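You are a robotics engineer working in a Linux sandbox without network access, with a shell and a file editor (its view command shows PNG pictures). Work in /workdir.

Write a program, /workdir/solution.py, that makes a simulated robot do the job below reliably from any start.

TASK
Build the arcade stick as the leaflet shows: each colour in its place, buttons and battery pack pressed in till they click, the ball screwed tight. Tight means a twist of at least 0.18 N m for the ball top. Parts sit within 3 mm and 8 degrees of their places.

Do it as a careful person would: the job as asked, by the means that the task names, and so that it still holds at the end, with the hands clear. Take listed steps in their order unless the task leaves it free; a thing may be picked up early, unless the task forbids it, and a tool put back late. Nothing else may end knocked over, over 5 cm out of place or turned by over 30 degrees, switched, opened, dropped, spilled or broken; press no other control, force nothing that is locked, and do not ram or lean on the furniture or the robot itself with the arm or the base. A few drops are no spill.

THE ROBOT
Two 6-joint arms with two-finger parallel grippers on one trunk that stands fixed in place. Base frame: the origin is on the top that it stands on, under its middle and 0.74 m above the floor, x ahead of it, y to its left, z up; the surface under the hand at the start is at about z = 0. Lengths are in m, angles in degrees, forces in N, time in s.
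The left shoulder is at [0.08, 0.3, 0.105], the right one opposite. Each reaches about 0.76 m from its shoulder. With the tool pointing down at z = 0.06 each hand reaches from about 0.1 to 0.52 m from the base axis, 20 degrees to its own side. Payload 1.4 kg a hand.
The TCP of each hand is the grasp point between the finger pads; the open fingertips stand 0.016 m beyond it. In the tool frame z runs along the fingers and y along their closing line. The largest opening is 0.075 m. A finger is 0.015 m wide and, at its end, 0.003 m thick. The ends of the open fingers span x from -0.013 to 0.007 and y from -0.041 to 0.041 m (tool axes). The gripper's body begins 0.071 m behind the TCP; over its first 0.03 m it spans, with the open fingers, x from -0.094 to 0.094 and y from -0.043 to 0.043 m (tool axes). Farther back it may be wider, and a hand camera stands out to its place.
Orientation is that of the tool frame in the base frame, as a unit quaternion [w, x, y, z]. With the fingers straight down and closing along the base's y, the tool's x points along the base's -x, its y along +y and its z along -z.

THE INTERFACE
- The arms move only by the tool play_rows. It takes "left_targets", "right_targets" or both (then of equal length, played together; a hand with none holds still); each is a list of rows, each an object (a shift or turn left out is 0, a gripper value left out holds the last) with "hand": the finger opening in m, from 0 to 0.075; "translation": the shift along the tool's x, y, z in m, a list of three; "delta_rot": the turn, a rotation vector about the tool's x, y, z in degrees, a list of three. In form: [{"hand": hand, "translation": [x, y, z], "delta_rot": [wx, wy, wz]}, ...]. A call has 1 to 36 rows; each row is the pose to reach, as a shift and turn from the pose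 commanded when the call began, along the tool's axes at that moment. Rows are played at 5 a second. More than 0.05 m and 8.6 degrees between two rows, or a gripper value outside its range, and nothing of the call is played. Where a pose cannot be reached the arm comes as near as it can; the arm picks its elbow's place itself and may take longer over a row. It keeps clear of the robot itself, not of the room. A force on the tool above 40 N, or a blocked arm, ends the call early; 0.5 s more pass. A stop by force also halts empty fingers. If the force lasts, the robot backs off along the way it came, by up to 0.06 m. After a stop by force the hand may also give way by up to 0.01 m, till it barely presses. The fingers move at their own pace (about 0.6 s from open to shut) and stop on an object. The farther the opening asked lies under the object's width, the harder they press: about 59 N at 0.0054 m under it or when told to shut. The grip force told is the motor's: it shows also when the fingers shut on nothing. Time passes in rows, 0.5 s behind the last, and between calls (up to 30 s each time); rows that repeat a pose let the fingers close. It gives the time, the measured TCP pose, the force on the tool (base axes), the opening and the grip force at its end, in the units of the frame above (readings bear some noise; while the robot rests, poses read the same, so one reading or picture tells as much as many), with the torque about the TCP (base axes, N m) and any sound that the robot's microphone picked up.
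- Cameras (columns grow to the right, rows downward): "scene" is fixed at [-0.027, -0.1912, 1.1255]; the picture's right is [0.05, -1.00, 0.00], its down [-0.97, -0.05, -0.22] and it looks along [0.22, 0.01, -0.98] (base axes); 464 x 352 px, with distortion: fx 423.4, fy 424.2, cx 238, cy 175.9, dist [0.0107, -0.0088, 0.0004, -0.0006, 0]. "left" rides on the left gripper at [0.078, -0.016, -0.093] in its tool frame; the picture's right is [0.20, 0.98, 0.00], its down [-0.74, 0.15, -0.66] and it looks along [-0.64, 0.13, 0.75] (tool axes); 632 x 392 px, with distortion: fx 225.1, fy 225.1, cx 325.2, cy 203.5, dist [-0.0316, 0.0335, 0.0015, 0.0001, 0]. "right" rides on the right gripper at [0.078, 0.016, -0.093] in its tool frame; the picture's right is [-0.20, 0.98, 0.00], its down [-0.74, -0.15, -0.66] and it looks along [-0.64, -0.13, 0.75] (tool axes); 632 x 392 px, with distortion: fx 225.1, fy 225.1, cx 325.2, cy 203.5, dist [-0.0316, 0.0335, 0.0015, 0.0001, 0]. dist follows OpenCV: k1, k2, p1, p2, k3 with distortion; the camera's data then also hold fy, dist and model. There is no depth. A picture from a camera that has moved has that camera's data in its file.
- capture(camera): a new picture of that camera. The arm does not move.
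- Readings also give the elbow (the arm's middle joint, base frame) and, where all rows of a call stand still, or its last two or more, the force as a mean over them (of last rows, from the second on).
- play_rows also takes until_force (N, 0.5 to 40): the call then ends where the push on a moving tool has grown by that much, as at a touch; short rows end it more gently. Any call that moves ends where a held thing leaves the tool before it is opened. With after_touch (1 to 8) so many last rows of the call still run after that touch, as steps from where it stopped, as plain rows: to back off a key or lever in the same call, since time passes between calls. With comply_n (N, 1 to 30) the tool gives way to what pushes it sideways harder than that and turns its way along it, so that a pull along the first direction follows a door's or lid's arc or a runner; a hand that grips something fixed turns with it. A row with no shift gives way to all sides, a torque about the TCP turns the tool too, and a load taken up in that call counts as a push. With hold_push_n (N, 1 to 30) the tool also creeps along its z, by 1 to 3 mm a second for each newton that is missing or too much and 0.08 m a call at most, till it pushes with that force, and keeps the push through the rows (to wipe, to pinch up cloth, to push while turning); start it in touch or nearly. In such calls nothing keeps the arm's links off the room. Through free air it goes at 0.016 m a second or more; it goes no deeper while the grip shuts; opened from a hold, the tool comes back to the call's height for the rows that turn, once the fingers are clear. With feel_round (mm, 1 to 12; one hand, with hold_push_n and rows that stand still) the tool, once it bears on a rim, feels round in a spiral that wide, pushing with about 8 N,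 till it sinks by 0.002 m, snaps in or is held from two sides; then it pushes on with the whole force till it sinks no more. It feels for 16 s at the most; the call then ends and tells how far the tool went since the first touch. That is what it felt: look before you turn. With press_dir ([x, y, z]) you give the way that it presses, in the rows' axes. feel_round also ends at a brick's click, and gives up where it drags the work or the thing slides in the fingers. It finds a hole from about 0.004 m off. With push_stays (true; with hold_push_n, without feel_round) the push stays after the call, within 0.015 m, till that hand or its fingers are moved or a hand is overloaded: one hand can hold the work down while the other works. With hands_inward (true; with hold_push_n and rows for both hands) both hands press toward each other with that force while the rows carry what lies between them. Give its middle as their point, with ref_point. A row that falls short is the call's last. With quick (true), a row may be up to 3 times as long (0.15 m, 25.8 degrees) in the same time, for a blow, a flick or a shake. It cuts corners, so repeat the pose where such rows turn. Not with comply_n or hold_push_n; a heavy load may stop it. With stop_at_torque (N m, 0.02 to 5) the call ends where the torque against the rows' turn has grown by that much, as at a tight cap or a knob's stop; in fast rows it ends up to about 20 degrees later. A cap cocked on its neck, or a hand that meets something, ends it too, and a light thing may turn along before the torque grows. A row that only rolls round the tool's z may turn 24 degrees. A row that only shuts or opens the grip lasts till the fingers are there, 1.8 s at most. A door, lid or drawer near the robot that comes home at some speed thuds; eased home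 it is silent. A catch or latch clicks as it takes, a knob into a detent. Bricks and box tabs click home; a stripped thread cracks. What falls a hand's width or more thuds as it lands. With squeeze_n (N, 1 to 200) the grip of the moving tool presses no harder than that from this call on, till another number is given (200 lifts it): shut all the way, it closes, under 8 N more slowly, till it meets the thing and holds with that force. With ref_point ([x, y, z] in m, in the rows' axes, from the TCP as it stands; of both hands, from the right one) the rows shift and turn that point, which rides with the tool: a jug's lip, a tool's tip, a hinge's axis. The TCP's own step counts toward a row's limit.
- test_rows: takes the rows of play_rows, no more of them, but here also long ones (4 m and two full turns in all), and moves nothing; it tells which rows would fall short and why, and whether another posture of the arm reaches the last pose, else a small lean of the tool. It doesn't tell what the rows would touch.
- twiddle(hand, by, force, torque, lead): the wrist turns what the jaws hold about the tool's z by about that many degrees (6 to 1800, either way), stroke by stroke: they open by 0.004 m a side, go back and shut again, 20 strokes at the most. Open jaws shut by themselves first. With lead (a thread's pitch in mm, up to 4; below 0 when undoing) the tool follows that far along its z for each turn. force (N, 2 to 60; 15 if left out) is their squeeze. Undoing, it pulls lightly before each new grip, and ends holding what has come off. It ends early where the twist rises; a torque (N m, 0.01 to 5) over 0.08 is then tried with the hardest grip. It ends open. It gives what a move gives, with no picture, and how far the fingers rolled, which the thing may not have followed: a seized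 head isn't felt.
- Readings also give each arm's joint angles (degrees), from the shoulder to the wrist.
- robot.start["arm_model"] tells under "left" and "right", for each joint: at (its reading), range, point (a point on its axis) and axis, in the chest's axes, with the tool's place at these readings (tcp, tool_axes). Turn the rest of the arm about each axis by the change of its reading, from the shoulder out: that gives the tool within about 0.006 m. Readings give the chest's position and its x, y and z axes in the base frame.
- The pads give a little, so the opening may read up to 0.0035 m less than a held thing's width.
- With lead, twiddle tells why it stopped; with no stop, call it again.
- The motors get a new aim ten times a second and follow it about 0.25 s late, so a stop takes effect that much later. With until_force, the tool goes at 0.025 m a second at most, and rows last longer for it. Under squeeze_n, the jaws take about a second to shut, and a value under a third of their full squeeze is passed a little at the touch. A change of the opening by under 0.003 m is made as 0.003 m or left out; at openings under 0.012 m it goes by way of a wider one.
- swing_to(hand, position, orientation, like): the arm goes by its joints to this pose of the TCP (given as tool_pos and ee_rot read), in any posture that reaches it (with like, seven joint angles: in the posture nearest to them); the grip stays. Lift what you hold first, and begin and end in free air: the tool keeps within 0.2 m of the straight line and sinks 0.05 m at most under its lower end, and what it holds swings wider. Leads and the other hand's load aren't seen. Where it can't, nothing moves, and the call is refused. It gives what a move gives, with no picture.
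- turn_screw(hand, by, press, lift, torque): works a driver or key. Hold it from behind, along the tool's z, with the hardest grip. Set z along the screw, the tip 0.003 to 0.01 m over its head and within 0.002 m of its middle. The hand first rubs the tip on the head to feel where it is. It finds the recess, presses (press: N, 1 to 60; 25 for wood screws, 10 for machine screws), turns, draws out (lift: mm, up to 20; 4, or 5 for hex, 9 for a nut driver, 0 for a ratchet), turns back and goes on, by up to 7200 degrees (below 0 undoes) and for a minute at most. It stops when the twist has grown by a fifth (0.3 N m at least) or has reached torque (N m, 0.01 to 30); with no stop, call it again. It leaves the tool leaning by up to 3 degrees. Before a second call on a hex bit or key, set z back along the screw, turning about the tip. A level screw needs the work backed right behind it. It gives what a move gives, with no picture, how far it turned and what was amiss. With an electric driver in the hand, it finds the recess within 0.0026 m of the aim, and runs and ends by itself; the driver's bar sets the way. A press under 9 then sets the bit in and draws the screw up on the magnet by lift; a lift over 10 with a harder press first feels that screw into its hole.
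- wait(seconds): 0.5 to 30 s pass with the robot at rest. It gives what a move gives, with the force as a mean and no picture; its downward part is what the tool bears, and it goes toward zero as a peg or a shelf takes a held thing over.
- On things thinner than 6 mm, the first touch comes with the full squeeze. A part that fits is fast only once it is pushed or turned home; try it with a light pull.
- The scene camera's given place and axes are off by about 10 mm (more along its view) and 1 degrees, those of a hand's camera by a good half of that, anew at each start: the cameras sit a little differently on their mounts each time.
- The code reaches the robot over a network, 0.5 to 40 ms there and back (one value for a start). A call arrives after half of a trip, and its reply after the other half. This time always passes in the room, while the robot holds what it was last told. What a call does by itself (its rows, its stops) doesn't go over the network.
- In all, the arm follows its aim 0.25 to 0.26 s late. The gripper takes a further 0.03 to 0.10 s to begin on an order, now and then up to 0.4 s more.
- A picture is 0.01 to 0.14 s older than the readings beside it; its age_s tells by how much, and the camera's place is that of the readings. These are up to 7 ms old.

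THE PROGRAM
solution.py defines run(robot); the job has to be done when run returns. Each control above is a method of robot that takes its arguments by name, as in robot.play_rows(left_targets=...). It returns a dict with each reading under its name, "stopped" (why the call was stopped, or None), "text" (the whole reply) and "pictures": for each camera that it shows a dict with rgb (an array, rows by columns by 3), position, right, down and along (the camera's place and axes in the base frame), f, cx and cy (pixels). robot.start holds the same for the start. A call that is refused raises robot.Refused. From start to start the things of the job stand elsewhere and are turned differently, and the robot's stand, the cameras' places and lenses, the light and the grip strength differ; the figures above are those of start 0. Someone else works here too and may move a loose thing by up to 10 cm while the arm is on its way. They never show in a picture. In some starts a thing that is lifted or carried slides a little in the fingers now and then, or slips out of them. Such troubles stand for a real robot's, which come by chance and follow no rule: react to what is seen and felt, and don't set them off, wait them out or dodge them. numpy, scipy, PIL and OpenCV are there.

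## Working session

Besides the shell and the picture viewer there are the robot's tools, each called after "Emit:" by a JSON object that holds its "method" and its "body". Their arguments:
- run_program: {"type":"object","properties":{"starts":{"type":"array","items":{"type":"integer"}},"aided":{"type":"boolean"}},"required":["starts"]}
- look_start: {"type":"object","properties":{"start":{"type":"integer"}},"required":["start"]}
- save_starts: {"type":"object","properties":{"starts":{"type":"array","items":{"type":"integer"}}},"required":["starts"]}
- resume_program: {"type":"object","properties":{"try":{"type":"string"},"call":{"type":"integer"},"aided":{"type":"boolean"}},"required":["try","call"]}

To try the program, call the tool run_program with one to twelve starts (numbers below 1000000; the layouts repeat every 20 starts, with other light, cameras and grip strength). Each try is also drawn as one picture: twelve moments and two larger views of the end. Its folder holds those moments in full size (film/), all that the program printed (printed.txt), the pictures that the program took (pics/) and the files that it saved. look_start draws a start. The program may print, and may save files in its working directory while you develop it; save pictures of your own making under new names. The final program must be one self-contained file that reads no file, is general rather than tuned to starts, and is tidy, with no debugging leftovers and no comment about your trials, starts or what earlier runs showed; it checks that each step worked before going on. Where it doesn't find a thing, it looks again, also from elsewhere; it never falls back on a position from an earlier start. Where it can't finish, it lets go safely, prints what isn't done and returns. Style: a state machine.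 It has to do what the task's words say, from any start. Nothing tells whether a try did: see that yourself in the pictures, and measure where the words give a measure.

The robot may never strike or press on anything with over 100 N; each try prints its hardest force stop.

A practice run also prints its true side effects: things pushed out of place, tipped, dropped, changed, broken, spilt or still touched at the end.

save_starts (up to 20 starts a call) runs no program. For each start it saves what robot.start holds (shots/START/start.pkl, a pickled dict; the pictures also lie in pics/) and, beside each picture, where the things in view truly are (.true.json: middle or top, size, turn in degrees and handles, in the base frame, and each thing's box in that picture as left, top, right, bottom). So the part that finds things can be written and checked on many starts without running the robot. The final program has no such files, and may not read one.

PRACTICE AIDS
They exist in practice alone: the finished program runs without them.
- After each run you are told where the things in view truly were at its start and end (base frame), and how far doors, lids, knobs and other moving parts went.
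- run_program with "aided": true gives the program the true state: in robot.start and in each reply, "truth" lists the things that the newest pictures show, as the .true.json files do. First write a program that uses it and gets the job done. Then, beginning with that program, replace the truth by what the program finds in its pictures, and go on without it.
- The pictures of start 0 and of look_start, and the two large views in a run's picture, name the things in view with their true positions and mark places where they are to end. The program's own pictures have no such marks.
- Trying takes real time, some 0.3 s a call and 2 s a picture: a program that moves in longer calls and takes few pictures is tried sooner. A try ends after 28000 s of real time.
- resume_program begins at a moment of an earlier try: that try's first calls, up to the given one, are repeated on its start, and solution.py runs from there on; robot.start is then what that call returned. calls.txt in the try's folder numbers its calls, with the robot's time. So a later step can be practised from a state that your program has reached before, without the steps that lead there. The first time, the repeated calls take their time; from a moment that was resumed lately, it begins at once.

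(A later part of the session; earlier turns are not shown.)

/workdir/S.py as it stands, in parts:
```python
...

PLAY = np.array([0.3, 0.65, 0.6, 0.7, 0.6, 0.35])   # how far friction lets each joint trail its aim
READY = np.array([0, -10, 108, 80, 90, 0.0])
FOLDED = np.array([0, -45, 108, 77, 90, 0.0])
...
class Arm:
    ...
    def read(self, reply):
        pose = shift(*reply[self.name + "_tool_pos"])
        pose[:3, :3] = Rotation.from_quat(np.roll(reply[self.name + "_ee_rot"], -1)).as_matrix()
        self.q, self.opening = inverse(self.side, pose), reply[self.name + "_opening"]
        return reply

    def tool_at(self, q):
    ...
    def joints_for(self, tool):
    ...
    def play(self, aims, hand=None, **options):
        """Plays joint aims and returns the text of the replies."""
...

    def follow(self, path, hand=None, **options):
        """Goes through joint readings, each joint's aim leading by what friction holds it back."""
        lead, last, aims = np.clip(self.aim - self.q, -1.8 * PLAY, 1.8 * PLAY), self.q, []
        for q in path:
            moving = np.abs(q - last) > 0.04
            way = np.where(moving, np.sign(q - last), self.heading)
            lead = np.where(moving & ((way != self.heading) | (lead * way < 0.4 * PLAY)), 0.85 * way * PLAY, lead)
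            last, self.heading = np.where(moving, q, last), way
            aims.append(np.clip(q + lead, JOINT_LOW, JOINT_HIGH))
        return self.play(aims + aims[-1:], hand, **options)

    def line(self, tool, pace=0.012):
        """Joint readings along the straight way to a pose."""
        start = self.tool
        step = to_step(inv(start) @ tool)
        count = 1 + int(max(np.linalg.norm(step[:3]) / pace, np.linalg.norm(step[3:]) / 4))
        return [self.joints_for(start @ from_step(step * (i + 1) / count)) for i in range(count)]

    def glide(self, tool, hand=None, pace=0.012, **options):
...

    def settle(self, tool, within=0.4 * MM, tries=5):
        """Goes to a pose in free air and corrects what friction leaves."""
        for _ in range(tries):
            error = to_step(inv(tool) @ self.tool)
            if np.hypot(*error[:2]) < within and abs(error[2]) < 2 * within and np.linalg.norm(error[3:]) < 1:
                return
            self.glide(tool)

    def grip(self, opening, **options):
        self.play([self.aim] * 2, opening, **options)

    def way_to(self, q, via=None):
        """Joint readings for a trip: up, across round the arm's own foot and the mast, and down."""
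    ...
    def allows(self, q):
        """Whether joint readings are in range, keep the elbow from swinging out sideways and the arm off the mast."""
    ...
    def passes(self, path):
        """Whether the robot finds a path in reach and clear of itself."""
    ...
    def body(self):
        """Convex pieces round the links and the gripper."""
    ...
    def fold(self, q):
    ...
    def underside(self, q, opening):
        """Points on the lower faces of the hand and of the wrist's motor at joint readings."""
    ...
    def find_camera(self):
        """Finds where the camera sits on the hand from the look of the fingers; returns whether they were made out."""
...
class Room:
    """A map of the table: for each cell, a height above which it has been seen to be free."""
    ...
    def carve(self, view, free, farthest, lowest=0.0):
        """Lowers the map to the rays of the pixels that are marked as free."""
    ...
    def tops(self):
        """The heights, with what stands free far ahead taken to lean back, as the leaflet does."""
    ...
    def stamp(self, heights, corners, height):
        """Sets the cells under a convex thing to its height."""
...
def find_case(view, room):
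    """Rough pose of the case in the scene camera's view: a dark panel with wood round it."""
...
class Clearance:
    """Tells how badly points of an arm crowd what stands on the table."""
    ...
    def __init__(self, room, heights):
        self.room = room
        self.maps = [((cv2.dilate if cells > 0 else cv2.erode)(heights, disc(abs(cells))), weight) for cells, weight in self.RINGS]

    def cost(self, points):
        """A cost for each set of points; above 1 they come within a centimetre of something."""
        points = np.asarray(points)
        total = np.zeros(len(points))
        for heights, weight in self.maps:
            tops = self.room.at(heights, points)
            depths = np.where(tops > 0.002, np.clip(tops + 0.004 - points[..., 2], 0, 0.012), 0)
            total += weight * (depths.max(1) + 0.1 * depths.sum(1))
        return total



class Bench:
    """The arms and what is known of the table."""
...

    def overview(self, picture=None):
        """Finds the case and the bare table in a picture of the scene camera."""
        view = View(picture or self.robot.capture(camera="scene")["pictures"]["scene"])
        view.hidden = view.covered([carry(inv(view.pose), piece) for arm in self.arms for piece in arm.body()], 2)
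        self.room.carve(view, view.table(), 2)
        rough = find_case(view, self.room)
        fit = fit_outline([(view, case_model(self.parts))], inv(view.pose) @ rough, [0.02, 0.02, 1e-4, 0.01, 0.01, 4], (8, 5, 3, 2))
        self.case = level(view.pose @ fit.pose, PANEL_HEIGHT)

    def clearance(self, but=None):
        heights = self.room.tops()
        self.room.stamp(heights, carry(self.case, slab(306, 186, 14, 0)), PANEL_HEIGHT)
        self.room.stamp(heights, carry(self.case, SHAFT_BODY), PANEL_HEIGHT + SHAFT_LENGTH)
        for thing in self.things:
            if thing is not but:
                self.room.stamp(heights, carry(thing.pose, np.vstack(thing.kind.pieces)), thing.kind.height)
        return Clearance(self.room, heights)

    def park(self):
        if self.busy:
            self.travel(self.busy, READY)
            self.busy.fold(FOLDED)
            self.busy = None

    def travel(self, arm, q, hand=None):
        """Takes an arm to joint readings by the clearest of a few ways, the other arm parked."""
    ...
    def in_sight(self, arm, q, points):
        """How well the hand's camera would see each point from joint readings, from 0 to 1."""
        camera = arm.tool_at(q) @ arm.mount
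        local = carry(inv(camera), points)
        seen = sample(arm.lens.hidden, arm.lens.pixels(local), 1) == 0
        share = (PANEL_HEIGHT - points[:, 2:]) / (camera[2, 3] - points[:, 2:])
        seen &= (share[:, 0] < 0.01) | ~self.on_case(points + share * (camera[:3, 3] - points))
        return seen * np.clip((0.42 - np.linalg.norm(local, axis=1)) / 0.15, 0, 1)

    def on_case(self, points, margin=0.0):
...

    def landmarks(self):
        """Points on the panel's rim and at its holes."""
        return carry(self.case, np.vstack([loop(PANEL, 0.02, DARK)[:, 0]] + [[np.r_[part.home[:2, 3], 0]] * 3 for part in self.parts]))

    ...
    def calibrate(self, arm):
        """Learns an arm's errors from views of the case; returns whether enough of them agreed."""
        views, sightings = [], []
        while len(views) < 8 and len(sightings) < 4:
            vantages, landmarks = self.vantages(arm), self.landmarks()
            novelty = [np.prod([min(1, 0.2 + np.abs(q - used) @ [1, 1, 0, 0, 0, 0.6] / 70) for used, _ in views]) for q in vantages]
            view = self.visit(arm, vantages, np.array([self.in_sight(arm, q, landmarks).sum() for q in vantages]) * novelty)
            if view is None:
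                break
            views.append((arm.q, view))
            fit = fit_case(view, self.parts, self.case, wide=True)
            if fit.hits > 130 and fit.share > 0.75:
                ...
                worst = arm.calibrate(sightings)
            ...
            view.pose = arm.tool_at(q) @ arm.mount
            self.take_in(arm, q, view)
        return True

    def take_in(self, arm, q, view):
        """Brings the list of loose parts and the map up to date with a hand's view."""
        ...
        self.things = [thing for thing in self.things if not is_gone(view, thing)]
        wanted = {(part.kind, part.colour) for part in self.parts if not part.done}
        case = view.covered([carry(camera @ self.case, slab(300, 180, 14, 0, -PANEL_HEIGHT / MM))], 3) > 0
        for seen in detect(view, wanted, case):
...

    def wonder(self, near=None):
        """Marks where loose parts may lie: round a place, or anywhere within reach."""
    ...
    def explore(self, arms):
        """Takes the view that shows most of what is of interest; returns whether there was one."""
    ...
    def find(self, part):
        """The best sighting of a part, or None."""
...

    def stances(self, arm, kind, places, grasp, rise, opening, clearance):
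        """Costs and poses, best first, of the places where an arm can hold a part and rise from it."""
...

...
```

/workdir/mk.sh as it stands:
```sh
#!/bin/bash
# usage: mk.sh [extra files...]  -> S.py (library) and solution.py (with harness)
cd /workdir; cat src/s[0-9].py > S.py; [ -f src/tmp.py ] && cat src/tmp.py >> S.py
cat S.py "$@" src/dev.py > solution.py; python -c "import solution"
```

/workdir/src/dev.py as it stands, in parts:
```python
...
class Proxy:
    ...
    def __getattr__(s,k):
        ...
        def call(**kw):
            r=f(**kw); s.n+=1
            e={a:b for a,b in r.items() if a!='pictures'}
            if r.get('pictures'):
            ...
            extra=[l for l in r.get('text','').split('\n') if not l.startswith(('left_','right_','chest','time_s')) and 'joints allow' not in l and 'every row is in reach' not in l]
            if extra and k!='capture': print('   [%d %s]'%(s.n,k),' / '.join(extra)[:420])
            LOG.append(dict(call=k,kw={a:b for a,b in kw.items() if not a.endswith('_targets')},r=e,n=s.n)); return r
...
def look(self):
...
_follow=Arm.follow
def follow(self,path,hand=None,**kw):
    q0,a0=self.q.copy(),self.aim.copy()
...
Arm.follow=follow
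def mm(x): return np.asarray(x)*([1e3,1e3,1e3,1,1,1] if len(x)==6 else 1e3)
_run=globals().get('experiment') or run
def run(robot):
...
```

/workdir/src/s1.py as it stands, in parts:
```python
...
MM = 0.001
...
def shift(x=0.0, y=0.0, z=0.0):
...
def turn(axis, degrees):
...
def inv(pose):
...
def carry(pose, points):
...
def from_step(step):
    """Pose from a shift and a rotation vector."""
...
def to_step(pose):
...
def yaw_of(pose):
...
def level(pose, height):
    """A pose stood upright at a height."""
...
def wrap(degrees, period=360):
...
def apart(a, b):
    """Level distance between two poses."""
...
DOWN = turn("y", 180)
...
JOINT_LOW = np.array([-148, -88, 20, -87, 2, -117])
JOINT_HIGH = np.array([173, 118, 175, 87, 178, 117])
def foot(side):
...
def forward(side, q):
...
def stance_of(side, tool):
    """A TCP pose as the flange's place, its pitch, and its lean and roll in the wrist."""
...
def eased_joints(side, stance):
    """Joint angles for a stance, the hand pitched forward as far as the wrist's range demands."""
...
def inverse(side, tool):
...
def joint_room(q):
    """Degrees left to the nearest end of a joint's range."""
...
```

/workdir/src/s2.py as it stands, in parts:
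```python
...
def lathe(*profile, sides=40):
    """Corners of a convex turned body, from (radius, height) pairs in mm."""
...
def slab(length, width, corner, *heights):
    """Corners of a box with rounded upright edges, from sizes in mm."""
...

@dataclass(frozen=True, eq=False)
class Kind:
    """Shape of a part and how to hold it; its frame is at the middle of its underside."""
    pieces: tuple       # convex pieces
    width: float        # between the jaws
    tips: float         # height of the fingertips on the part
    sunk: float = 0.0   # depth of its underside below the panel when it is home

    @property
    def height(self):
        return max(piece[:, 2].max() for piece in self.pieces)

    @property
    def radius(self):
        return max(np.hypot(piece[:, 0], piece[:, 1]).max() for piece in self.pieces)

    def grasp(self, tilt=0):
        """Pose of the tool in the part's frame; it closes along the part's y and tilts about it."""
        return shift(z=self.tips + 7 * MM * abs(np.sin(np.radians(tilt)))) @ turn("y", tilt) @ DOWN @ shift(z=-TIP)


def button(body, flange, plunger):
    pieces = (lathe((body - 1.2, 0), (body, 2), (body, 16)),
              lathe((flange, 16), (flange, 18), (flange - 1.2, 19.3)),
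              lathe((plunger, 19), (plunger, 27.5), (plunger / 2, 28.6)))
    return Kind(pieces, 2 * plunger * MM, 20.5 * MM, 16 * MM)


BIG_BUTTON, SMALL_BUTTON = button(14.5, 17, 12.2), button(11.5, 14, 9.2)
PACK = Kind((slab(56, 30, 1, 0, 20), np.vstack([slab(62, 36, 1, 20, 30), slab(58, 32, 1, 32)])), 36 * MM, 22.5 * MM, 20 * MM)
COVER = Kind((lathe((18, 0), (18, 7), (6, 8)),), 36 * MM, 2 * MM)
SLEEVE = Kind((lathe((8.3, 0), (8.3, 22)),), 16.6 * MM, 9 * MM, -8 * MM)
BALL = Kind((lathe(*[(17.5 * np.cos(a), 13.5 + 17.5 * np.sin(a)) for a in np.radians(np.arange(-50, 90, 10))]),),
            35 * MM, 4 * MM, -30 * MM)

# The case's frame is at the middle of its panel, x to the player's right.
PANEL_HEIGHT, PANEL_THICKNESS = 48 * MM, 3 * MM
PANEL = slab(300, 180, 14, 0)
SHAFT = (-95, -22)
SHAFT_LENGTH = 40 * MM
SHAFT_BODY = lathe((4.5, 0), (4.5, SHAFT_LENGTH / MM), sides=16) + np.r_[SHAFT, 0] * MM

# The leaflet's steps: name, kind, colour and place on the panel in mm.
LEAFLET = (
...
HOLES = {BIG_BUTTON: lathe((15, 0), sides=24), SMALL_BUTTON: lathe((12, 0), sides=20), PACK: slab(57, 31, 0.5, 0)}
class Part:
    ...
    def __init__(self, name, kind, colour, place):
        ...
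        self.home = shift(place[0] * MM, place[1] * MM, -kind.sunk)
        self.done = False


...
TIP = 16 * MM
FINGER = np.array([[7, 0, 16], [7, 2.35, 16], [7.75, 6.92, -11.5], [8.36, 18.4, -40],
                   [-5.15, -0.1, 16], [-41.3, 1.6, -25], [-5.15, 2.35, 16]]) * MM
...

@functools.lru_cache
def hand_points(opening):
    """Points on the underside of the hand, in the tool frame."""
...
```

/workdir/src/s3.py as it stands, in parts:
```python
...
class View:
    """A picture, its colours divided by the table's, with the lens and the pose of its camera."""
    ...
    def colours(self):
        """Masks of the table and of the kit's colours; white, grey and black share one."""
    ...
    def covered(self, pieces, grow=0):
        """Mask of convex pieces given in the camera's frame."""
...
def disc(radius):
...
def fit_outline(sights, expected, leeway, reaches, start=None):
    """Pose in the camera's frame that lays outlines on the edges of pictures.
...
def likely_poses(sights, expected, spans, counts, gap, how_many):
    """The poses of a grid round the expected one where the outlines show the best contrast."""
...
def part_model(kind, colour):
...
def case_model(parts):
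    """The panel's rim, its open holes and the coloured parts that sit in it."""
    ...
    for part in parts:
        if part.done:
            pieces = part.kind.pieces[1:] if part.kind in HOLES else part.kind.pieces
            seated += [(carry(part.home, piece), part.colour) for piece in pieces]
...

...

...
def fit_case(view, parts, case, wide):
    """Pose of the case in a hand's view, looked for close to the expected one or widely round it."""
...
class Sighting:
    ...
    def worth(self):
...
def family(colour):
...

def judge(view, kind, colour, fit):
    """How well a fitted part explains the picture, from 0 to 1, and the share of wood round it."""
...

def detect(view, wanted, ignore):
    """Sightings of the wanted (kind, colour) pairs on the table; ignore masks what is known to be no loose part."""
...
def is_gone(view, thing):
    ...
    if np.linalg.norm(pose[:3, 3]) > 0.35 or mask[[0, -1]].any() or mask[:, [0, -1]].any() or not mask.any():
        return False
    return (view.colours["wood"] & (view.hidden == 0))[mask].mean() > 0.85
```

View /workdir/v/a.png

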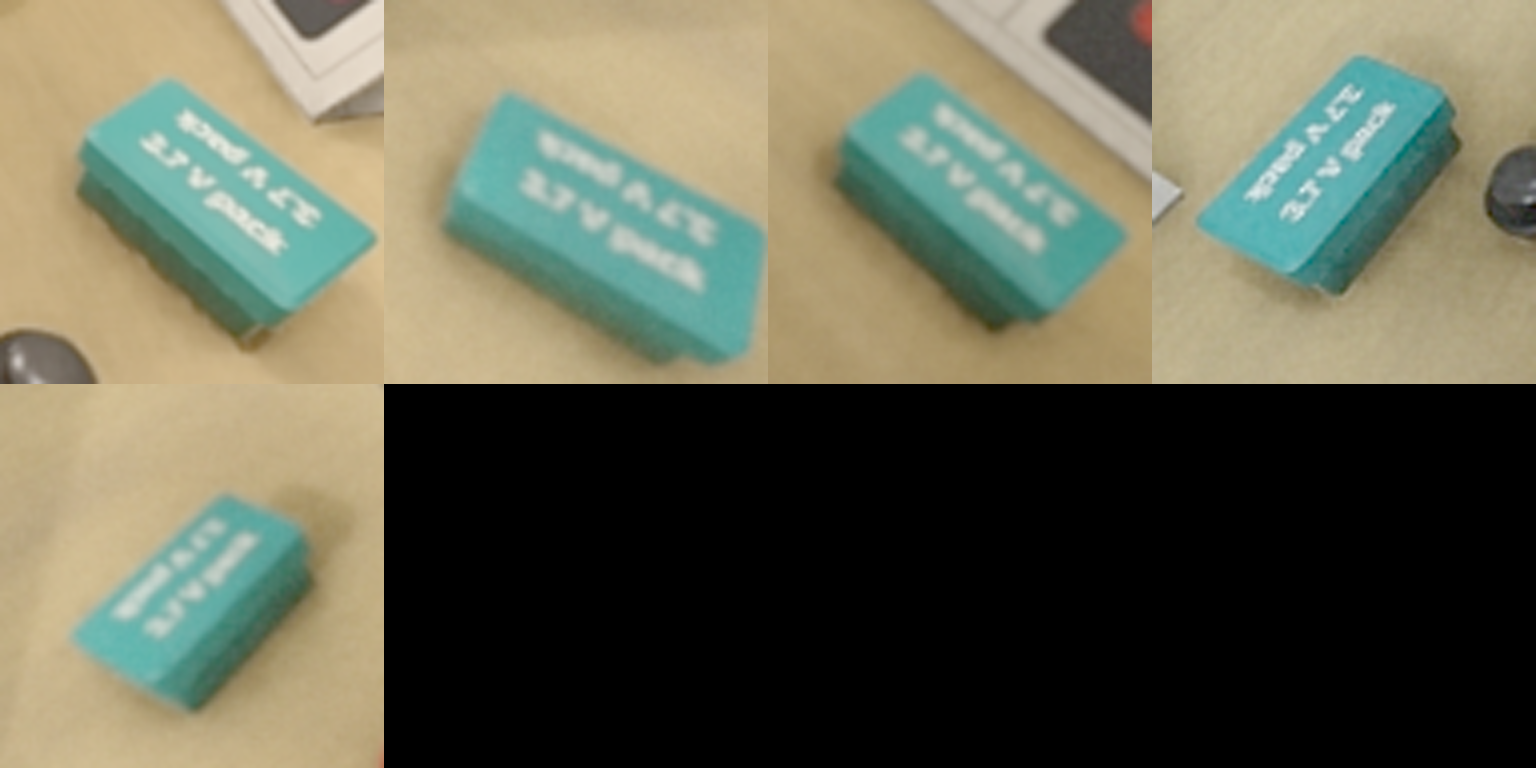

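```bash
cd /workdir; python - <<'E'
import re
def sub(f,a,b):
    s=open(f).read(); assert a in s,(f,a); open(f,'w').write(s.replace(a,b))
def between(f,a,b,new):
    s=open(f).read(); i=s.index(a); j=s.index(b,i) if b else len(s); open(f,'w').write(s[:i]+new+s[j:])
open('ed.py','w').write('''def sub(f,a,b):
    f='/workdir/src/'+f+'.py'; s=open(f).read(); assert a in s,(f,a); open(f,'w').write(s.replace(a,b))
def between(f,a,b,new):
    f='/workdir/src/'+f+'.py'; s=open(f).read(); i=s.index(a); j=s.index(b,i+1) if b else len(s); open(f,'w').write(s[:i]+new+s[j:])
''')
E
python - <<'E'
from ed import *
between('s2','@dataclass(frozen=True','# The leaflet\'s steps','''@dataclass(frozen=True, eq=False)
class Kind:
    """Shape of a part and how to hold it; its frame is at the middle of its underside."""
    pieces: tuple       # convex pieces
    width: float        # between the jaws
    waist: float        # height at which the pads bear on it
    tips: float         # height of the fingertips on it
    sunk: float = 0.0   # depth of its underside below the panel when it is home

    @property
    def height(self):
        return max(piece[:, 2].max() for piece in self.pieces)

    @property
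    def radius(self):
        return max(np.hypot(piece[:, 0], piece[:, 1]).max() for piece in self.pieces)

    def grasp(self, tilt=0):
        """Pose of the tool in the part's frame; it closes along the part's y and tilts about it."""
        tool = shift(z=self.waist) @ turn("y", tilt) @ DOWN @ shift(x=MM)
        return tool @ shift(z=(tip_height(tool) - self.tips) / np.cos(np.radians(tilt)))

    def turned(self, pose):
        """The poses in which the part looks the same."""
        return [pose @ turn("z", yaw) for yaw in range(0, 360, 180 if self is PACK else 10)]


def button(body, flange, plunger):
    pieces = (lathe((body - 3.2, 0), (body, 7), (body, 14.5)),
              lathe((flange, 14.5), (flange, 18), (flange - 0.6, 19)),
              lathe((plunger, 18), (plunger, 26), (0.7 * plunger, 27.5), (0.3 * plunger, 28.5)))
    return Kind(pieces, 2 * flange * MM, 17 * MM, 10 * MM, 14.5 * MM)


BIG_BUTTON, SMALL_BUTTON = button(14.6, 17, 12.7), button(11.6, 14, 10)
PACK = Kind((slab(56, 30, 1, 0, 20), np.vstack([slab(62, 36, 1, 20, 30), slab(58, 32, 1, 32)])), 36 * MM, 25 * MM, 16 * MM, 20 * MM)
COVER = Kind((lathe((18, 0), (18, 8)),), 36 * MM, 5 * MM, 1 * MM)
SLEEVE = Kind((lathe((8.2, 0), (8.2, 22)),), 16.6 * MM, 12 * MM, 5 * MM, -8 * MM)
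BALL = Kind((lathe(*[(17 * np.cos(a), 13.5 + 17 * np.sin(a)) for a in np.radians(np.arange(-50, 90, 10))]),),
            35 * MM, 13.5 * MM, 4 * MM, -35 * MM)

# The case's frame is at the middle of its panel, x to the player's right.
PANEL_HEIGHT, PANEL_THICKNESS = 46 * MM, 3 * MM
PANEL = slab(300, 180, 14, 0)
CASE_BODY = slab(304, 184, 14, 0, -PANEL_HEIGHT / MM)
SHAFT = (-95, -22)
SHAFT_LENGTH = 42 * MM
SHAFT_BODY = lathe((4.5, 0), (4.5, SHAFT_LENGTH / MM), sides=16) + np.r_[SHAFT, 0] * MM

''')
sub('s2','''@functools.lru_cache
def hand_points''','''def tip_height(tool):
    """Height of the lowest corner of the fingertips."""
    return carry(tool, FINGER[[0, 4]])[:, 2].min()


def with_tips_at(tool, height):
    return shift(z=height - tip_height(tool)) @ tool


@functools.lru_cache
def hand_points''')
sub('s2','''        self.done = False
''','''        self.entry = self.home @ shift(z=kind.sunk + (0 if kind in HOLES else SHAFT_LENGTH))
        self.placed = self.done = False   # in its place; and pressed or screwed home as well
        self.failures = 0
''')
sub('s3','        if part.done:\n','        if part.placed:\n')
between('s3','def judge(','def detect(','''def judge(view, kind, colour, fit, least_shown=0.7):
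    """How well a fitted part explains the picture, from 0 to 1, and the share of wood round it."""
    mask = view.covered([carry(fit.pose, piece) for piece in kind.pieces])
    shown = view.hidden == 0
    inside, ring = (cv2.erode(mask, disc(2)) > 0) & shown, (cv2.dilate(mask, disc(5)) > cv2.dilate(mask, disc(2))) & shown
    if inside.sum() < 15 or ring.sum() < 15 or fit.hits < 10:
        return 0.0, 0.0
    if mask[[0, -1]].any() or mask[:, [0, -1]].any() or shown[mask > 0].mean() < least_shown:
        return 0.0, 0.0
    own = view.colours[family(colour)]
    low, high = {"white": (0.6, 9), "grey": (0.25, 1.3), "black": (0, 0.6)}.get(colour, (0, 9))
    fill = own[inside].mean() * (low < np.percentile(view.rgb[inside, 1], 70) < high)
    return fit.share * min(1, fill / 0.6), view.colours["wood"][ring].mean()


def fit_standing(view, kind, colour, pose, reaches=(8, 5, 3, 2), rise=0.002):
    """Fits a part that stands near a pose, its height in doubt by the given rise."""
    leeway = [0.01, 0.01, rise, 0.01, 0.01, 15 if kind is PACK else 0.01]
    return fit_outline([(view, part_model(kind, colour))], inv(view.pose) @ pose, leeway, reaches)


def locate(view, kind, colour, place, span):
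    """Pose of a part that stands within a span of a place and at its height, or None."""
    count = 1 + 2 * round(span / (2 * MM))
    starts = likely_poses([(view, part_model(kind, colour))], inv(view.pose) @ place, [span, span, 0, 0, 0, 16],
                          [count, count, 1, 1, 1, 9 if kind is PACK else 1], 2.5, 3)
    fits = [fit_standing(view, kind, colour, view.pose @ start, (4, 3, 2), 1e-4) for start in starts]
    scores = [judge(view, kind, colour, fit, 0.25)[0] for fit in fits]
    best = max(range(len(fits)), key=lambda index: scores[index] * fits[index].hits)
    print("   locate", np.round(scores, 2), [fit.hits for fit in fits], mm((view.pose @ fits[best].pose - place)[:3, 3]))  #D
    return level(view.pose @ fits[best].pose, place[2, 3]) if scores[best] > 0.35 else None


''')
sub('s4','PLAY = np.array([0.3, 0.65, 0.6, 0.7, 0.6, 0.35])   # how far friction lets each joint trail its aim','PLAY = np.array([0.18, 0.6, 0.5, 0.48, 0.34, 0.3])   # how far friction makes each joint trail its aim')
between('s4','    def follow(','    def line(','''    def follow(self, path, hand=None, **options):
        """Goes through joint readings, each joint's aim leading by what friction holds it back."""
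        slack = PLAY * np.where(self.heading == 0, 1, 2.5)
        lead, last, aims = np.clip(self.aim - self.q, -slack, slack), self.q, []
        for q in path:
            moving = np.abs(q - last) > np.where((q - last) * self.heading > 0, 0.03, 0.09)
            way = np.where(moving, np.sign(q - last), self.heading)
            lead = np.where(moving & ((way != self.heading) | (lead * way < 0.4 * PLAY)), way * PLAY, lead)
            last, self.heading = np.where(moving, q, last), way
            aims.append(np.clip(last + lead, JOINT_LOW, JOINT_HIGH))
        return self.play(aims + aims[-1:], hand, **options)

''')
between('s4','    def settle(','    def grip(','''    def settle(self, tool, within=0.8 * MM, tries=7):
        """Goes to a pose in free air and corrects what friction leaves."""
        for _ in range(tries):
            error = self.tool[:3, 3] - tool[:3, 3]
            if np.hypot(*error[:2]) < within and abs(error[2]) < 1.3 * within and np.linalg.norm(to_step(inv(tool) @ self.tool)[3:]) < 1.2:
                return
            self.glide(tool)

    def touch(self, tool, beyond=8 * MM):
        """Lowers the hand to a pose and aims past it, so that it rests lightly on what it meets."""
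        text = self.glide(shift(z=-beyond) @ tool, pace=0.005)
        self.heading = np.zeros(6)
        return text

    def bear_down(self, step):
        """Lowers the aim of a hand that rests on something."""
        self.heading = np.zeros(6)
        return self.play([self.joints_for(shift(z=-step * share) @ self.tool_at(self.aim)) for share in (0.33, 0.67, 1, 1)])

    def stir(self, radius):
        """Takes the aim of a hand that rests on something round a widening spiral and back to its middle."""
        middle = self.tool_at(self.aim)
        spiral = [turn("z", angle) @ shift(radius * min(1, angle / 360)) for angle in range(30, 750, 30)]
        return self.play([self.joints_for(shift(*point[:3, 3]) @ middle) for point in spiral] + [self.aim] * 2)

    def relax(self):
        """Takes the push off the hand without moving it."""
        self.heading = np.zeros(6)
        self.play([self.q] * 2)

    def rise(self, height):
        """Lifts the hand straight up, leaning it where the wrist's range ends."""
        start = self.tool
        poses = [shift(z=z) @ start for z in np.linspace(0, height, 2 + int(height / 0.012))[1:]]
        return self.follow([self.eased(pose) for pose in poses])

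    def eased(self, tool):
        return eased_joints(self.side, stance_of(self.side, inv(self.base) @ tool)) - self.offsets

''')
sub('s4','''        self.q, self.opening = inverse(self.side, pose), reply[self.name + "_opening"]
''','''        self.q, self.opening = inverse(self.side, pose), reply[self.name + "_opening"]
        self.push, self.twist = reply[self.name + "_ft_force"][2], reply[self.name + "_wrist_torque"][2]
''')
between('s6','    def overview(','    def park(','''    def overview(self, picture=None):
        """Finds the case and the bare table in a picture of the scene camera; returns how far the case has moved."""
        view = View(picture or self.robot.capture(camera="scene")["pictures"]["scene"])
        view.hidden = view.covered([carry(inv(view.pose), piece) for arm in self.arms for piece in arm.body()], 2)
        self.room.carve(view, view.table(), 2)
        rough = find_case(view, self.room)
        fit = fit_outline([(view, case_model(self.parts))], inv(view.pose) @ rough, [0.02, 0.02, 1e-4, 0.01, 0.01, 4], (8, 5, 3, 2))
        before, self.case = self.case, level(view.pose @ fit.pose, PANEL_HEIGHT)
        print("overview", mm(self.case[:2, 3]), round(yaw_of(self.case), 1), fit.hits, round(fit.share, 2))  #D
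        return np.inf if before is None else np.abs(carry(before, PANEL) - carry(self.case, PANEL)).max()

    def clearance(self, but=None, shaft=True):
        heights = self.room.tops()
        self.room.stamp(heights, carry(self.case, CASE_BODY), PANEL_HEIGHT)
        standing = [(thing.kind, thing.pose) for thing in self.things if thing is not but]
        standing += [(part.kind, self.case @ part.home) for part in self.parts if part.placed and (shaft or part.kind in HOLES)]
        for kind, pose in standing:
            self.room.stamp(heights, carry(pose, np.vstack(kind.pieces)), pose[2, 3] + kind.height)
        if shaft:
            self.room.stamp(heights, carry(self.case, SHAFT_BODY), PANEL_HEIGHT + SHAFT_LENGTH)
        return Clearance(self.room, heights)

''')
sub('s6','''        share = (PANEL_HEIGHT - points[:, 2:]) / (camera[2, 3] - points[:, 2:])
        seen &= (share[:, 0] < 0.01) | ~self.on_case(points + share * (camera[:3, 3] - points))
        return seen *''','''        return (seen & ~self.behind_case(camera, points)) *''')
sub('s6','''    def landmarks(''','''    def behind_case(self, camera, points, margin=0.0):
        share = (PANEL_HEIGHT - points[:, 2:]) / (camera[2, 3] - points[:, 2:])
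        return (share[:, 0] > 0.01) & self.on_case(points + share * (camera[:3, 3] - points), margin)

    def landmarks(''')
sub('s6','''for part in self.parts if not part.done}
        case = view.covered([carry(camera @ self.case, slab(300, 180, 14, 0, -PANEL_HEIGHT / MM))], 3) > 0''','''for part in self.parts if not part.placed}
        case = view.covered([carry(camera @ self.case, CASE_BODY)], 2) > 0''')
between('s6','    def stances(',None,'''    def locate(self, view, thing, place, span):
        """Pose of a loose part near a place in a hand's view, or None."""
        if self.behind_case(view.pose, place[None, :3, 3], thing.kind.radius)[0]:
            view.hidden |= view.covered([carry(inv(view.pose) @ self.case, CASE_BODY)], 3)
        return locate(view, thing.kind, thing.colour, place, span)

    def sight_case(self, view):
        """Corrects the pose of the case by a hand's view; returns whether it was made out."""
        for wide in (False, True):
            fit = fit_case(view, self.parts, self.case, wide)
            print("   case", mm(to_step(inv(self.case) @ view.pose @ fit.pose)), fit.hits, round(fit.share, 2), mm(fit.doubt)[:3])  #D
            if fit.hits > 70 and fit.share > 0.7:
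                self.case = view.pose @ fit.pose
                return True
        return False
''')
E
cat > src/s7.py <<'E'


# ---------------------------------------------------------------- planning

TILTS = (0, 10, -10, 20, -20, 30, -30)
HOVER = 0.055        # of the fingertips above the table, for a look at a part
BERTH = 14 * MM      # by which the fingers open wider than a part to take it
RELEASE = 8 * MM     # and to let it go
CROWDED = 120        # a cost at which the hand would meet something


@dataclass
class Stance:
    """A way to hold a part that stands at a place; the lower the cost, the better."""
    cost: float
    arm: Arm
    place: np.ndarray
    poses: list          # of the tool, highest first
    checked: bool = None


@dataclass
class Plan:
    arm: Arm
    grasp: np.ndarray
    source: np.ndarray
    target: np.ndarray   # in the case's frame, or on the table for a part that has to be taken up anew
    relay: bool = False


class Planner:
    """Chooses the arm and the way of holding a part."""

    def __init__(self, bench):
        self.bench = bench

    def stances(self, arm, places, grasp, heights, opening, clearance, worth=None):
        """The stances, best first, with the fingertips going between two heights."""
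        found = []
        for place in places:
            poses = [with_tips_at(place @ grasp, height) for height in heights]
            joints = [arm.joints_for(pose) for pose in poses]
            room = min(joint_room(q) for q in joints)
            if room > 2 and all(arm.allows(q) for q in joints):
                cost = clearance.cost([arm.underside(q, opening) for q in joints]).max() + max(0, 8 - room) + abs(joints[-1][5]) / 100
                cost += 5 * max(0, 0.17 - apart(forward(arm.side, joints[-1]), foot(arm.side))) * abs(abs(joints[-1][5]) - 35)
                found.append(Stance(cost + (worth(arm, joints[-1], place) if worth else 0), arm, place, poses))
        return sorted(found, key=lambda stance: stance.cost)

    def on_table(self, arm, kind, places, tilt, clearance):
        def blocked(arm, q, place):
            return 4 * self.bench.behind_case(arm.tool_at(q) @ arm.mount, place[None, :3, 3] + [0, 0, kind.waist / 2], 0.01)[0]

        return self.stances(arm, places, kind.grasp(tilt), (HOVER, 0), kind.width + BERTH, clearance, blocked)

    def on_panel(self, arm, part, tilt, clearance):
        kind, case, landmarks = part.kind, self.bench.case, self.bench.landmarks()

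        def blind(arm, q, place):
            return 12 * max(0, 0.5 - self.bench.in_sight(arm, q, landmarks).mean())

        heights = (case @ part.entry)[2, 3] + kind.tips + 0.012, max((case @ part.home)[2, 3] + kind.tips, PANEL_HEIGHT + 0.005)
        places = kind.turned(level(case @ part.home, 0))
        return self.stances(arm, places, kind.grasp(tilt), heights, kind.width + RELEASE, clearance, blind)

    def first_in_reach(self, stances):
        """The best of the stances that the robot finds clear of itself, with some room round it."""
        for stance in stances[:10]:
            if stance.checked is None:
                arm, lowest = stance.arm, stance.poses[-1]
                inward = (foot(arm.side) - forward(arm.side, arm.joints_for(lowest)))[:3, 3] * [1, 1, 0]
                poses = stance.poses + [shift(*0.006 * inward / np.linalg.norm(inward) - [0, 0, 0.01]) @ lowest]
                joints = [arm.joints_for(pose) for pose in poses]
                wide = READY + [joints[0][0], 0, 0, 0, 0, joints[0][5]]
                stance.checked = stance.cost < CROWDED and arm.passes([READY, wide] + joints)
            if stance.checked:
                return stance
        return None

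    def plan(self, part, thing):
        """The cheapest way to get a part home, or nearer to it; None if there is none."""
        bench, kind = self.bench, part.kind
        table, panel = bench.clearance(but=thing), bench.clearance(shaft=kind in HOLES)
        offers, takes = [], []
        for tilt in TILTS:
            for arm in bench.arms:
                picks = self.on_table(arm, kind, kind.turned(level(thing.pose, 0)), tilt, table)
                fits = self.on_panel(arm, part, tilt, panel) if picks and (kind is not BALL or tilt == 0) else []
                extra = abs(tilt) * (0.6 if kind is COVER else 0.3) + (arm is not bench.busy)
                if picks:
                    takes.append((picks[0].cost + extra, tilt, picks))
                if fits:
                    offers.append((picks[0].cost + fits[0].cost + extra, tilt, picks, fits))
            if tilt == 0 and any(cost < 6 and self.usable(picks, fits) for cost, _, picks, fits in offers):
                break
        best_take = min((take[0] for take in takes), default=0)
        for cost, tilt, picks, fits in sorted(offers, key=lambda offer: offer[0]):
            if picks[0].cost < best_take + 25 and self.usable(picks, fits):
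                pick, fit = self.first_in_reach(picks), self.first_in_reach(fits)
                print("  plan", pick.arm.name, "tilt", tilt, "costs %.1f %.1f" % (pick.cost, fit.cost), "yaws %.0f %.0f" % (yaw_of(pick.place), yaw_of(fit.place)))  #D
                target = part.home @ turn("z", yaw_of(fit.place) - yaw_of(bench.case))
                return Plan(pick.arm, kind.grasp(tilt), pick.place, target)
        for _, tilt, picks in sorted(takes, key=lambda take: take[0]):
            pick = self.first_in_reach(picks)
            spot = pick and self.relay_spot(pick.arm, part, tilt, table, panel)
            if spot:
                print("  relay", pick.arm.name, "tilt", tilt, "costs %.1f %.1f" % (pick.cost, spot.cost), spot.place[:2, 3])  #D
                return Plan(pick.arm, kind.grasp(tilt), pick.place, spot.place, relay=True)
        return None

    def usable(self, *choices):
        return all(self.first_in_reach(stances) for stances in choices)

    def relay_spot(self, giver, part, tilt, table, panel):
        """A stance for setting a part down on free table, from where an arm can take it home."""
        bench, kind = self.bench, part.kind
        spots = bench.spots[table.free(bench.spots, kind.radius + 0.02) & (bench.spots[:, 0] > 0.08)]
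        offers = []
        for taker in bench.arms:
            fits = [(lean, self.on_panel(taker, part, lean, panel)) for lean in (TILTS[:3] if kind is not BALL else (0,))]
            lean = next((lean for lean, stances in fits if stances), None)
            if lean is None:
                continue
            reaches = [np.linalg.norm(spots[:, :2] - foot(arm.side)[:2, 3], axis=1) for arm in (giver, taker)]
            awkward = np.maximum(np.abs(reaches[0] - 0.3 - 0.002 * max(tilt, 0)), np.abs(reaches[1] - 0.3))
            for spot in spots[np.argsort(awkward)[:36:2]]:
                places = [shift(*spot[:2]) @ turn("z", yaw) for yaw in range(0, 360, 20)]
                for drop in self.on_table(giver, kind, places, tilt, table)[:3 if kind is PACK else 1]:
                    picks = self.on_table(taker, kind, kind.turned(drop.place) if kind is PACK else places, lean, table)
                    if picks:
                        offers.append((drop.cost + picks[0].cost + abs(lean), drop, picks))
        return next((drop for _, drop, picks in sorted(offers, key=lambda offer: offer[0])[:10] if self.usable([drop], picks)), None)
E
cat > src/s8.py <<'E'


# ---------------------------------------------------------------- the job

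class Job:
    """The state machine: each state is a method that returns the next one, or None at the end."""
    MOST_FAILURES = 7

    def __init__(self, robot):
        self.robot, self.bench = robot, Bench(robot)
        self.planner = Planner(self.bench)
        self.part = self.thing = self.plan = None
        self.place = None       # of the part on the table, or where it was last known to be
        self.held = None        # its pose in the tool frame while a hand has it
        self.gripped = 0.0      # the opening of that hand

    def run(self):
        state = self.prepare
        while state:
            print(state.__name__.upper(), self.part.name if state.__name__ == "think" else "", self.robot.n)  #D
            try:
                state = state()
            except (Interrupted, self.robot.Refused) as trouble:
                state = self.failed(self.recover, trouble)

    @property
    def arm(self):
        return self.plan.arm

    def failed(self, then, why):
        """Counts a setback against the present part and names the state to go on with."""
        print("!! FAILED", why)  #D
        if self.part is None:
            return None
        self.part.failures += 1
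        return then if self.part.failures <= self.MOST_FAILURES else self.give_up

    def prepare(self):
        bench = self.bench
        bench.overview(self.robot.start["pictures"]["scene"])
        for arm in bench.arms:
            arm.follow(arm.way_to(READY))
            arm.fold(FOLDED)
            arm.find_camera()
        bench.overview()
        bench.wonder()
        return self.calibrate

    def calibrate(self):
        """Ties each arm to the case, which must not have moved meanwhile."""
        bench = self.bench
        for arm in bench.arms:
            for _ in range(3):
                views = bench.calibrate(arm)
                bench.park()
                case = bench.case
                if bench.overview() < 6 * MM and views:
                    bench.case = case
                    break
            print("cal", arm.name, len(views), mm(arm.base[:3, 3]), arm.offsets)  #D
            for q, view in views:
                bench.take_in(arm, q, view)
        return self.survey

    def survey(self):
        bench = self.bench
        for _ in range(4):
            if all(bench.find(part) for part in bench.parts) or not bench.explore(bench.arms):
                break
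        return self.choose

    def choose(self):
        """Takes the next step of the leaflet; what goes on the shaft needs what lies under it."""
        for part in self.bench.parts:
            if not part.done and part.failures <= self.MOST_FAILURES:
                self.part, self.place = part, None
                return self.think
            if not part.done and part.kind not in HOLES:
                break
        return self.finish

    def think(self):
        self.thing = self.bench.find(self.part)
        if self.thing is None:
            return self.search
        self.place = self.thing.pose
        self.plan = self.planner.plan(self.part, self.thing)
        if self.plan is None:
            self.bench.wonder(self.place)
            self.bench.explore(self.bench.arms)
            return self.failed(self.think, "no way to take it")
        return self.approach

    def search(self):
        """Looks round where the part last was, then everywhere."""
        for near, views in ((self.place, 4), (None, 10)):
            self.bench.wonder(near)
            for _ in range(views):
                self.bench.explore(self.bench.arms)
                if self.bench.find(self.part):
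                    return self.think
        self.part.failures += 3
        return self.failed(self.search, "not found")

    def forget(self):
        self.bench.things = [thing for thing in self.bench.things if thing is not self.thing]

    def approach(self):
        """Hovers over the part and makes sure that it is there."""
        bench, arm, plan, kind = self.bench, self.arm, self.plan, self.part.kind
        bench.travel(arm, arm.joints_for(with_tips_at(plan.source @ plan.grasp, HOVER)), kind.width + BERTH)
        view = arm.look()
        bench.take_in(arm, arm.q, view)
        here = [thing for thing in bench.things if apart(thing.pose, plan.source) < 0.02]
        if not here or here[0].kind is not kind or here[0].colour != self.part.colour:
            return self.failed(self.think, "not where it was")
        self.thing = here[0]
        place = bench.locate(view, self.thing, plan.source, 14 * MM)
        if place is None:
            self.forget()
            return self.failed(self.think, "not made out")
        self.place = self.thing.pose = place
        return self.straddle

    def straddle(self):
        """Lowers the open fingers round the part till they touch the table, which tells its height."""
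        bench, arm, grasp, kind = self.bench, self.arm, self.plan.grasp, self.part.kind
        arm.glide(with_tips_at(self.place @ grasp, kind.height + 5 * MM))
        place = bench.locate(arm.look(), self.thing, self.place, 6 * MM)
        if place is None:
            return self.failed(self.retreat, "gone from under the hand")
        arm.settle(with_tips_at(place @ grasp, kind.height + 5 * MM), 1.8 * MM)
        table = arm.feel(place @ grasp, 0.0)
        print("   table %.1f push %.1f" % (table / MM, arm.push))  #D
        if table > 7 * MM:
            return self.failed(self.retreat, "the fingers met something")
        self.place = level(place, table)
        return self.take

    def take(self):
        bench, arm, grasp, kind = self.bench, self.arm, self.plan.grasp, self.part.kind
        arm.settle(self.place @ grasp, 1.2 * MM)
        place = bench.locate(arm.look(), self.thing, self.place, 4 * MM)
        if place is None:
            return self.failed(self.retreat, "gone from between the fingers")
        arm.settle(place @ grasp, 2.5 * MM)
        held = inv(arm.tool) @ place
        arm.grip(0)
        print("   take", mm(to_step(grasp @ held)), "opening %.1f" % (arm.opening / MM))  #D
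        if not -4 * MM < arm.opening - kind.width < 1.5 * MM:
            arm.grip(kind.width + BERTH)
            return self.failed(self.retreat, "not the width of the part")
        miss = to_step(grasp @ held)
        self.held, self.gripped = inv(grasp) @ from_step(miss * [1, 0, 1, 0, 1, 0]), arm.opening
        self.forget()
        arm.rise(HOVER - kind.tips)
        if not self.has_hold():
            return self.lost
        return self.set_down if self.plan.relay else self.bring

    def has_hold(self):
        return abs(self.arm.opening - self.gripped) < 2 * MM

    def retreat(self):
        self.arm.rise(max(HOVER - tip_height(self.arm.tool), 0.01))
        return self.think

    def lost(self):
        self.held, self.place = None, self.arm.tool
        return None

    def set_down(self):
        """Stands the part on the table, to be taken up anew."""
        bench, arm, kind, spot = self.bench, self.arm, self.part.kind, self.plan.target
        bench.travel(arm, arm.joints_for(with_tips_at(spot @ inv(self.held), HOVER)))
        if not self.has_hold():
            return self.lost
        arm.feel(spot @ inv(self.held), kind.tips)
        arm.relax()
        arm.grip(kind.width + BERTH)
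        self.place, self.held = level(arm.tool @ self.held, 0), None
        bench.things.append(Sighting(kind, self.part.colour, self.place, 0.5, 0.3))
        return self.failed(self.retreat, "set down")

    def over_home(self, height):
        """Pose of the tool with the part's underside at a height above its hole or the shaft."""
        part = self.part
        return self.bench.case @ shift(z=(part.entry - part.home)[2, 3] + height) @ self.plan.target @ inv(self.held)

    def look_at_case(self):
        arm, kind = self.arm, self.part.kind
        view = arm.look()
        if self.held is not None:
            fit = fit_outline([(view, part_model(kind, self.part.colour))], inv(arm.mount) @ self.held, [0.002, 0.0007, 0.0005, 0.3, 1, 0.5], (5, 3, 2))  #D
            print("   held", mm(to_step(inv(self.held) @ arm.mount @ fit.pose)), fit.hits, round(fit.share, 2))  #D
            view.hidden |= view.covered([carry(inv(arm.mount) @ self.held, piece) for piece in kind.pieces], 4)
        return self.bench.sight_case(view)

    def bring(self):
        """Takes the part over its place, high enough to clear the shaft, and finds the case from there."""
        bench, arm = self.bench, self.arm
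        clear = PANEL_HEIGHT + SHAFT_LENGTH + 0.012 - (bench.case @ self.part.entry)[2, 3]
        bench.travel(arm, arm.eased(self.over_home(clear)))
        if not self.has_hold():
            return self.lost
        before = bench.case
        if not self.look_at_case():
            bench.park()
            bench.overview()
            return self.failed(self.bring, "the case has moved")
        return self.align if apart(before, bench.case) < 0.01 else self.failed(self.bring, "the case has shifted")

    def align(self):
        arm = self.arm
        arm.glide(self.over_home(6 * MM))
        if not self.look_at_case():
            return self.failed(self.bring, "the case is not made out")
        arm.settle(self.over_home(4 * MM))
        print("   align", mm(to_step(inv(self.over_home(4 * MM)) @ arm.tool)), self.robot.n)  #D
        return self.insert if self.has_hold() else self.lost

    def insert(self):
        """Lowers the part into its hole or over the shaft; where it catches, feels round for the way in."""
        arm, part = self.arm, self.part
        home = self.bench.case @ self.plan.target @ inv(self.held)
        panel = (self.bench.case @ part.home)[2, 3] + part.kind.sunk
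        floor = max(tip_height(home), panel)
        depth = floor - tip_height(self.over_home(0))
        for goal in ([-6 * MM] if depth < -0.02 else []) + [depth]:
            arm.touch(self.over_home(goal), 7 * MM if goal == depth else 0)
            for radius in (3 * MM, 6 * MM, None):
                gap = tip_height(arm.tool) - tip_height(self.over_home(goal))
                print("   insert gap %.1f push %.1f" % (gap / MM, arm.push), mm(to_step(inv(home) @ arm.tool)))  #D
                if gap < (4.5 if part.kind is BALL else 3.5) * MM:
                    break
                if radius is None:
                    arm.relax()
                    arm.glide(self.over_home(8 * MM))
                    return self.failed(self.align, "it does not go in")
                arm.stir(radius)
        part.placed = True
        return self.screw if part.kind is BALL else self.let_go

    def let_go(self):
        arm, part = self.arm, self.part
        arm.relax()
        arm.grip(part.kind.width + RELEASE)
        self.held = None
        top = (self.bench.case @ part.home)[2, 3] + part.kind.height if part.kind in HOLES else PANEL_HEIGHT + SHAFT_LENGTH
        arm.rise(max(top + 0.012 - tip_height(arm.tool), 0.01))
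        if part.kind in HOLES:
            return self.press
        part.done = True
        arm.look()  #D
        return self.choose

    def press(self):
        """Presses on the part's top with the shut fingertips till it clicks."""
        arm, part = self.arm, self.part
        self.look_at_case()
        top = self.bench.case @ self.plan.target @ shift(z=part.kind.height)
        tool = top @ np.block([[self.plan.grasp[:3, :3], np.zeros((3, 1))], [0, 0, 0, 1]])
        tool = with_tips_at(tool @ shift(z=-TIP), top[2, 3])
        arm.grip(0)
        arm.settle(shift(z=8 * MM) @ tool, 1.5 * MM)
        heard = arm.touch(tool, 6 * MM)
        for _ in range(8):
            gap = tip_height(arm.tool) - top[2, 3]
            print("   press gap %.1f push %.1f" % (gap / MM, arm.push), mm(to_step(inv(tool) @ arm.tool)))  #D
            if "snap" in heard or arm.push > 27 or gap < -5 * MM:
                break
            heard += arm.bear_down(7 * MM)
        arm.relax()
        arm.rise(0.015)
        part.done = "snap" in heard
        return self.choose if part.done else self.failed(self.give_up, "no click")

    def screw(self):
        return self.let_go

    def recover(self):
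        return None

    def give_up(self):
        self.part.failures = self.MOST_FAILURES + 1
        return self.choose

    def finish(self):
        self.bench.park()
        missing = [part.name for part in self.bench.parts if not part.done]
        print("Not done: " + ", ".join(missing) if missing else "The arcade stick is built.")


def run(robot):
    Job(robot).run()
E
python - <<'E'
from ed import *
sub('s4','''    def bear_down(''','''    def feel(self, tool, height):
        """Lowers the hand till it rests on something, expected with the fingertips at a height; returns their height."""
        for _ in range(3):
            self.touch(with_tips_at(tool, height))
            if tip_height(self.tool) > height - 4 * MM:
                break
            height = tip_height(self.tool)
        return tip_height(self.tool)

    def bear_down(''')
sub('s5','''        self.room = room
        self.maps''','''        self.room, self.heights = room, heights
        self.maps''')
sub('s5','''    def cost(self, points):''','''    def free(self, points, radius):
        """Whether the table is bare within a radius of each point."""
        return self.room.at(cv2.dilate(self.heights, disc(round(radius / Room.CELL))), points) < 0.002

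    def cost(self, points):''')
sub('s6','''returns whether enough of them agreed."""
        views, sightings = [], []''','''returns the views, or none if they disagree."""
        views, sightings = [], []''')
sub('s6','''            return False
        arm.wood''','''            return []
        arm.wood''')
sub('s6','''            self.take_in(arm, q, view)
        return True
''','''        return views
''')
E
cat > src/x4.py <<'E'
def tr(robot,*names): return [(t['name'][:5],t['centre'],t['yaw'],t['tilt']) for t in robot.last.get('truth') or [] if t['name'] in names]
def screw(self):
    a=self.arm; R=self.robot; axis=self.bench.case@self.part.home; a.look()
    at=lambda yaw,z: with_tips_at(level(axis,0)@turn('z',0)@turn('z',yaw-yaw_of(axis))@inv(self.held),z)
    yaw=yaw_of(a.tool@self.held); total=0
    for stroke in range(8):
        while joint_room(a.joints_for(at(yaw-15,tip_height(a.tool))))>3:
            z=tip_height(a.tool); a.follow([a.joints_for(at(yaw-d,z-.005)) for d in (4,8,12,15)]); yaw-=15; total+=15
            print('   turn',total,'lag %.1f'%wrap(yaw_of(a.tool@self.held)-yaw),'z %.1f'%(1e3*tip_height(a.tool)),'T',a.twist,'F',R.last[a.name+'_ft_force'],tr(R,'ball top','arcade stick case'))
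            if abs(a.twist)>.45: a.relax(); return self.let_go
        a.relax(); a.grip(.045); z=tip_height(a.tool); path=[]
        while joint_room(a.joints_for(at(yaw+6,z)))>6: yaw+=6; path.append(a.joints_for(at(yaw,z)))
        if not path: break
        a.follow(path); a.settle(at(yaw,z)); a.look(); a.grip(0); print('   regrip',a.opening,tr(R,'ball top'))
    return self.let_go
Job.screw=screw
E
sed -i 's/^def mm(x)/def mm_(x)/' src/dev.py; sed -i '1a def mm(x): return np.asarray(x)*([1e3,1e3,1e3,1,1,1] if len(x)==6 else 1e3)' src/dev.py
python - <<'E'
from ed import *
sub('dev',"if extra and k!='capture':","if extra and k not in('capture','test_rows'):")
sub('dev',"_run=globals().get('experiment') or run","_run=globals().get('experiment') or run")
E
./mk.sh src/x4.py
```

```text
(no output)
```

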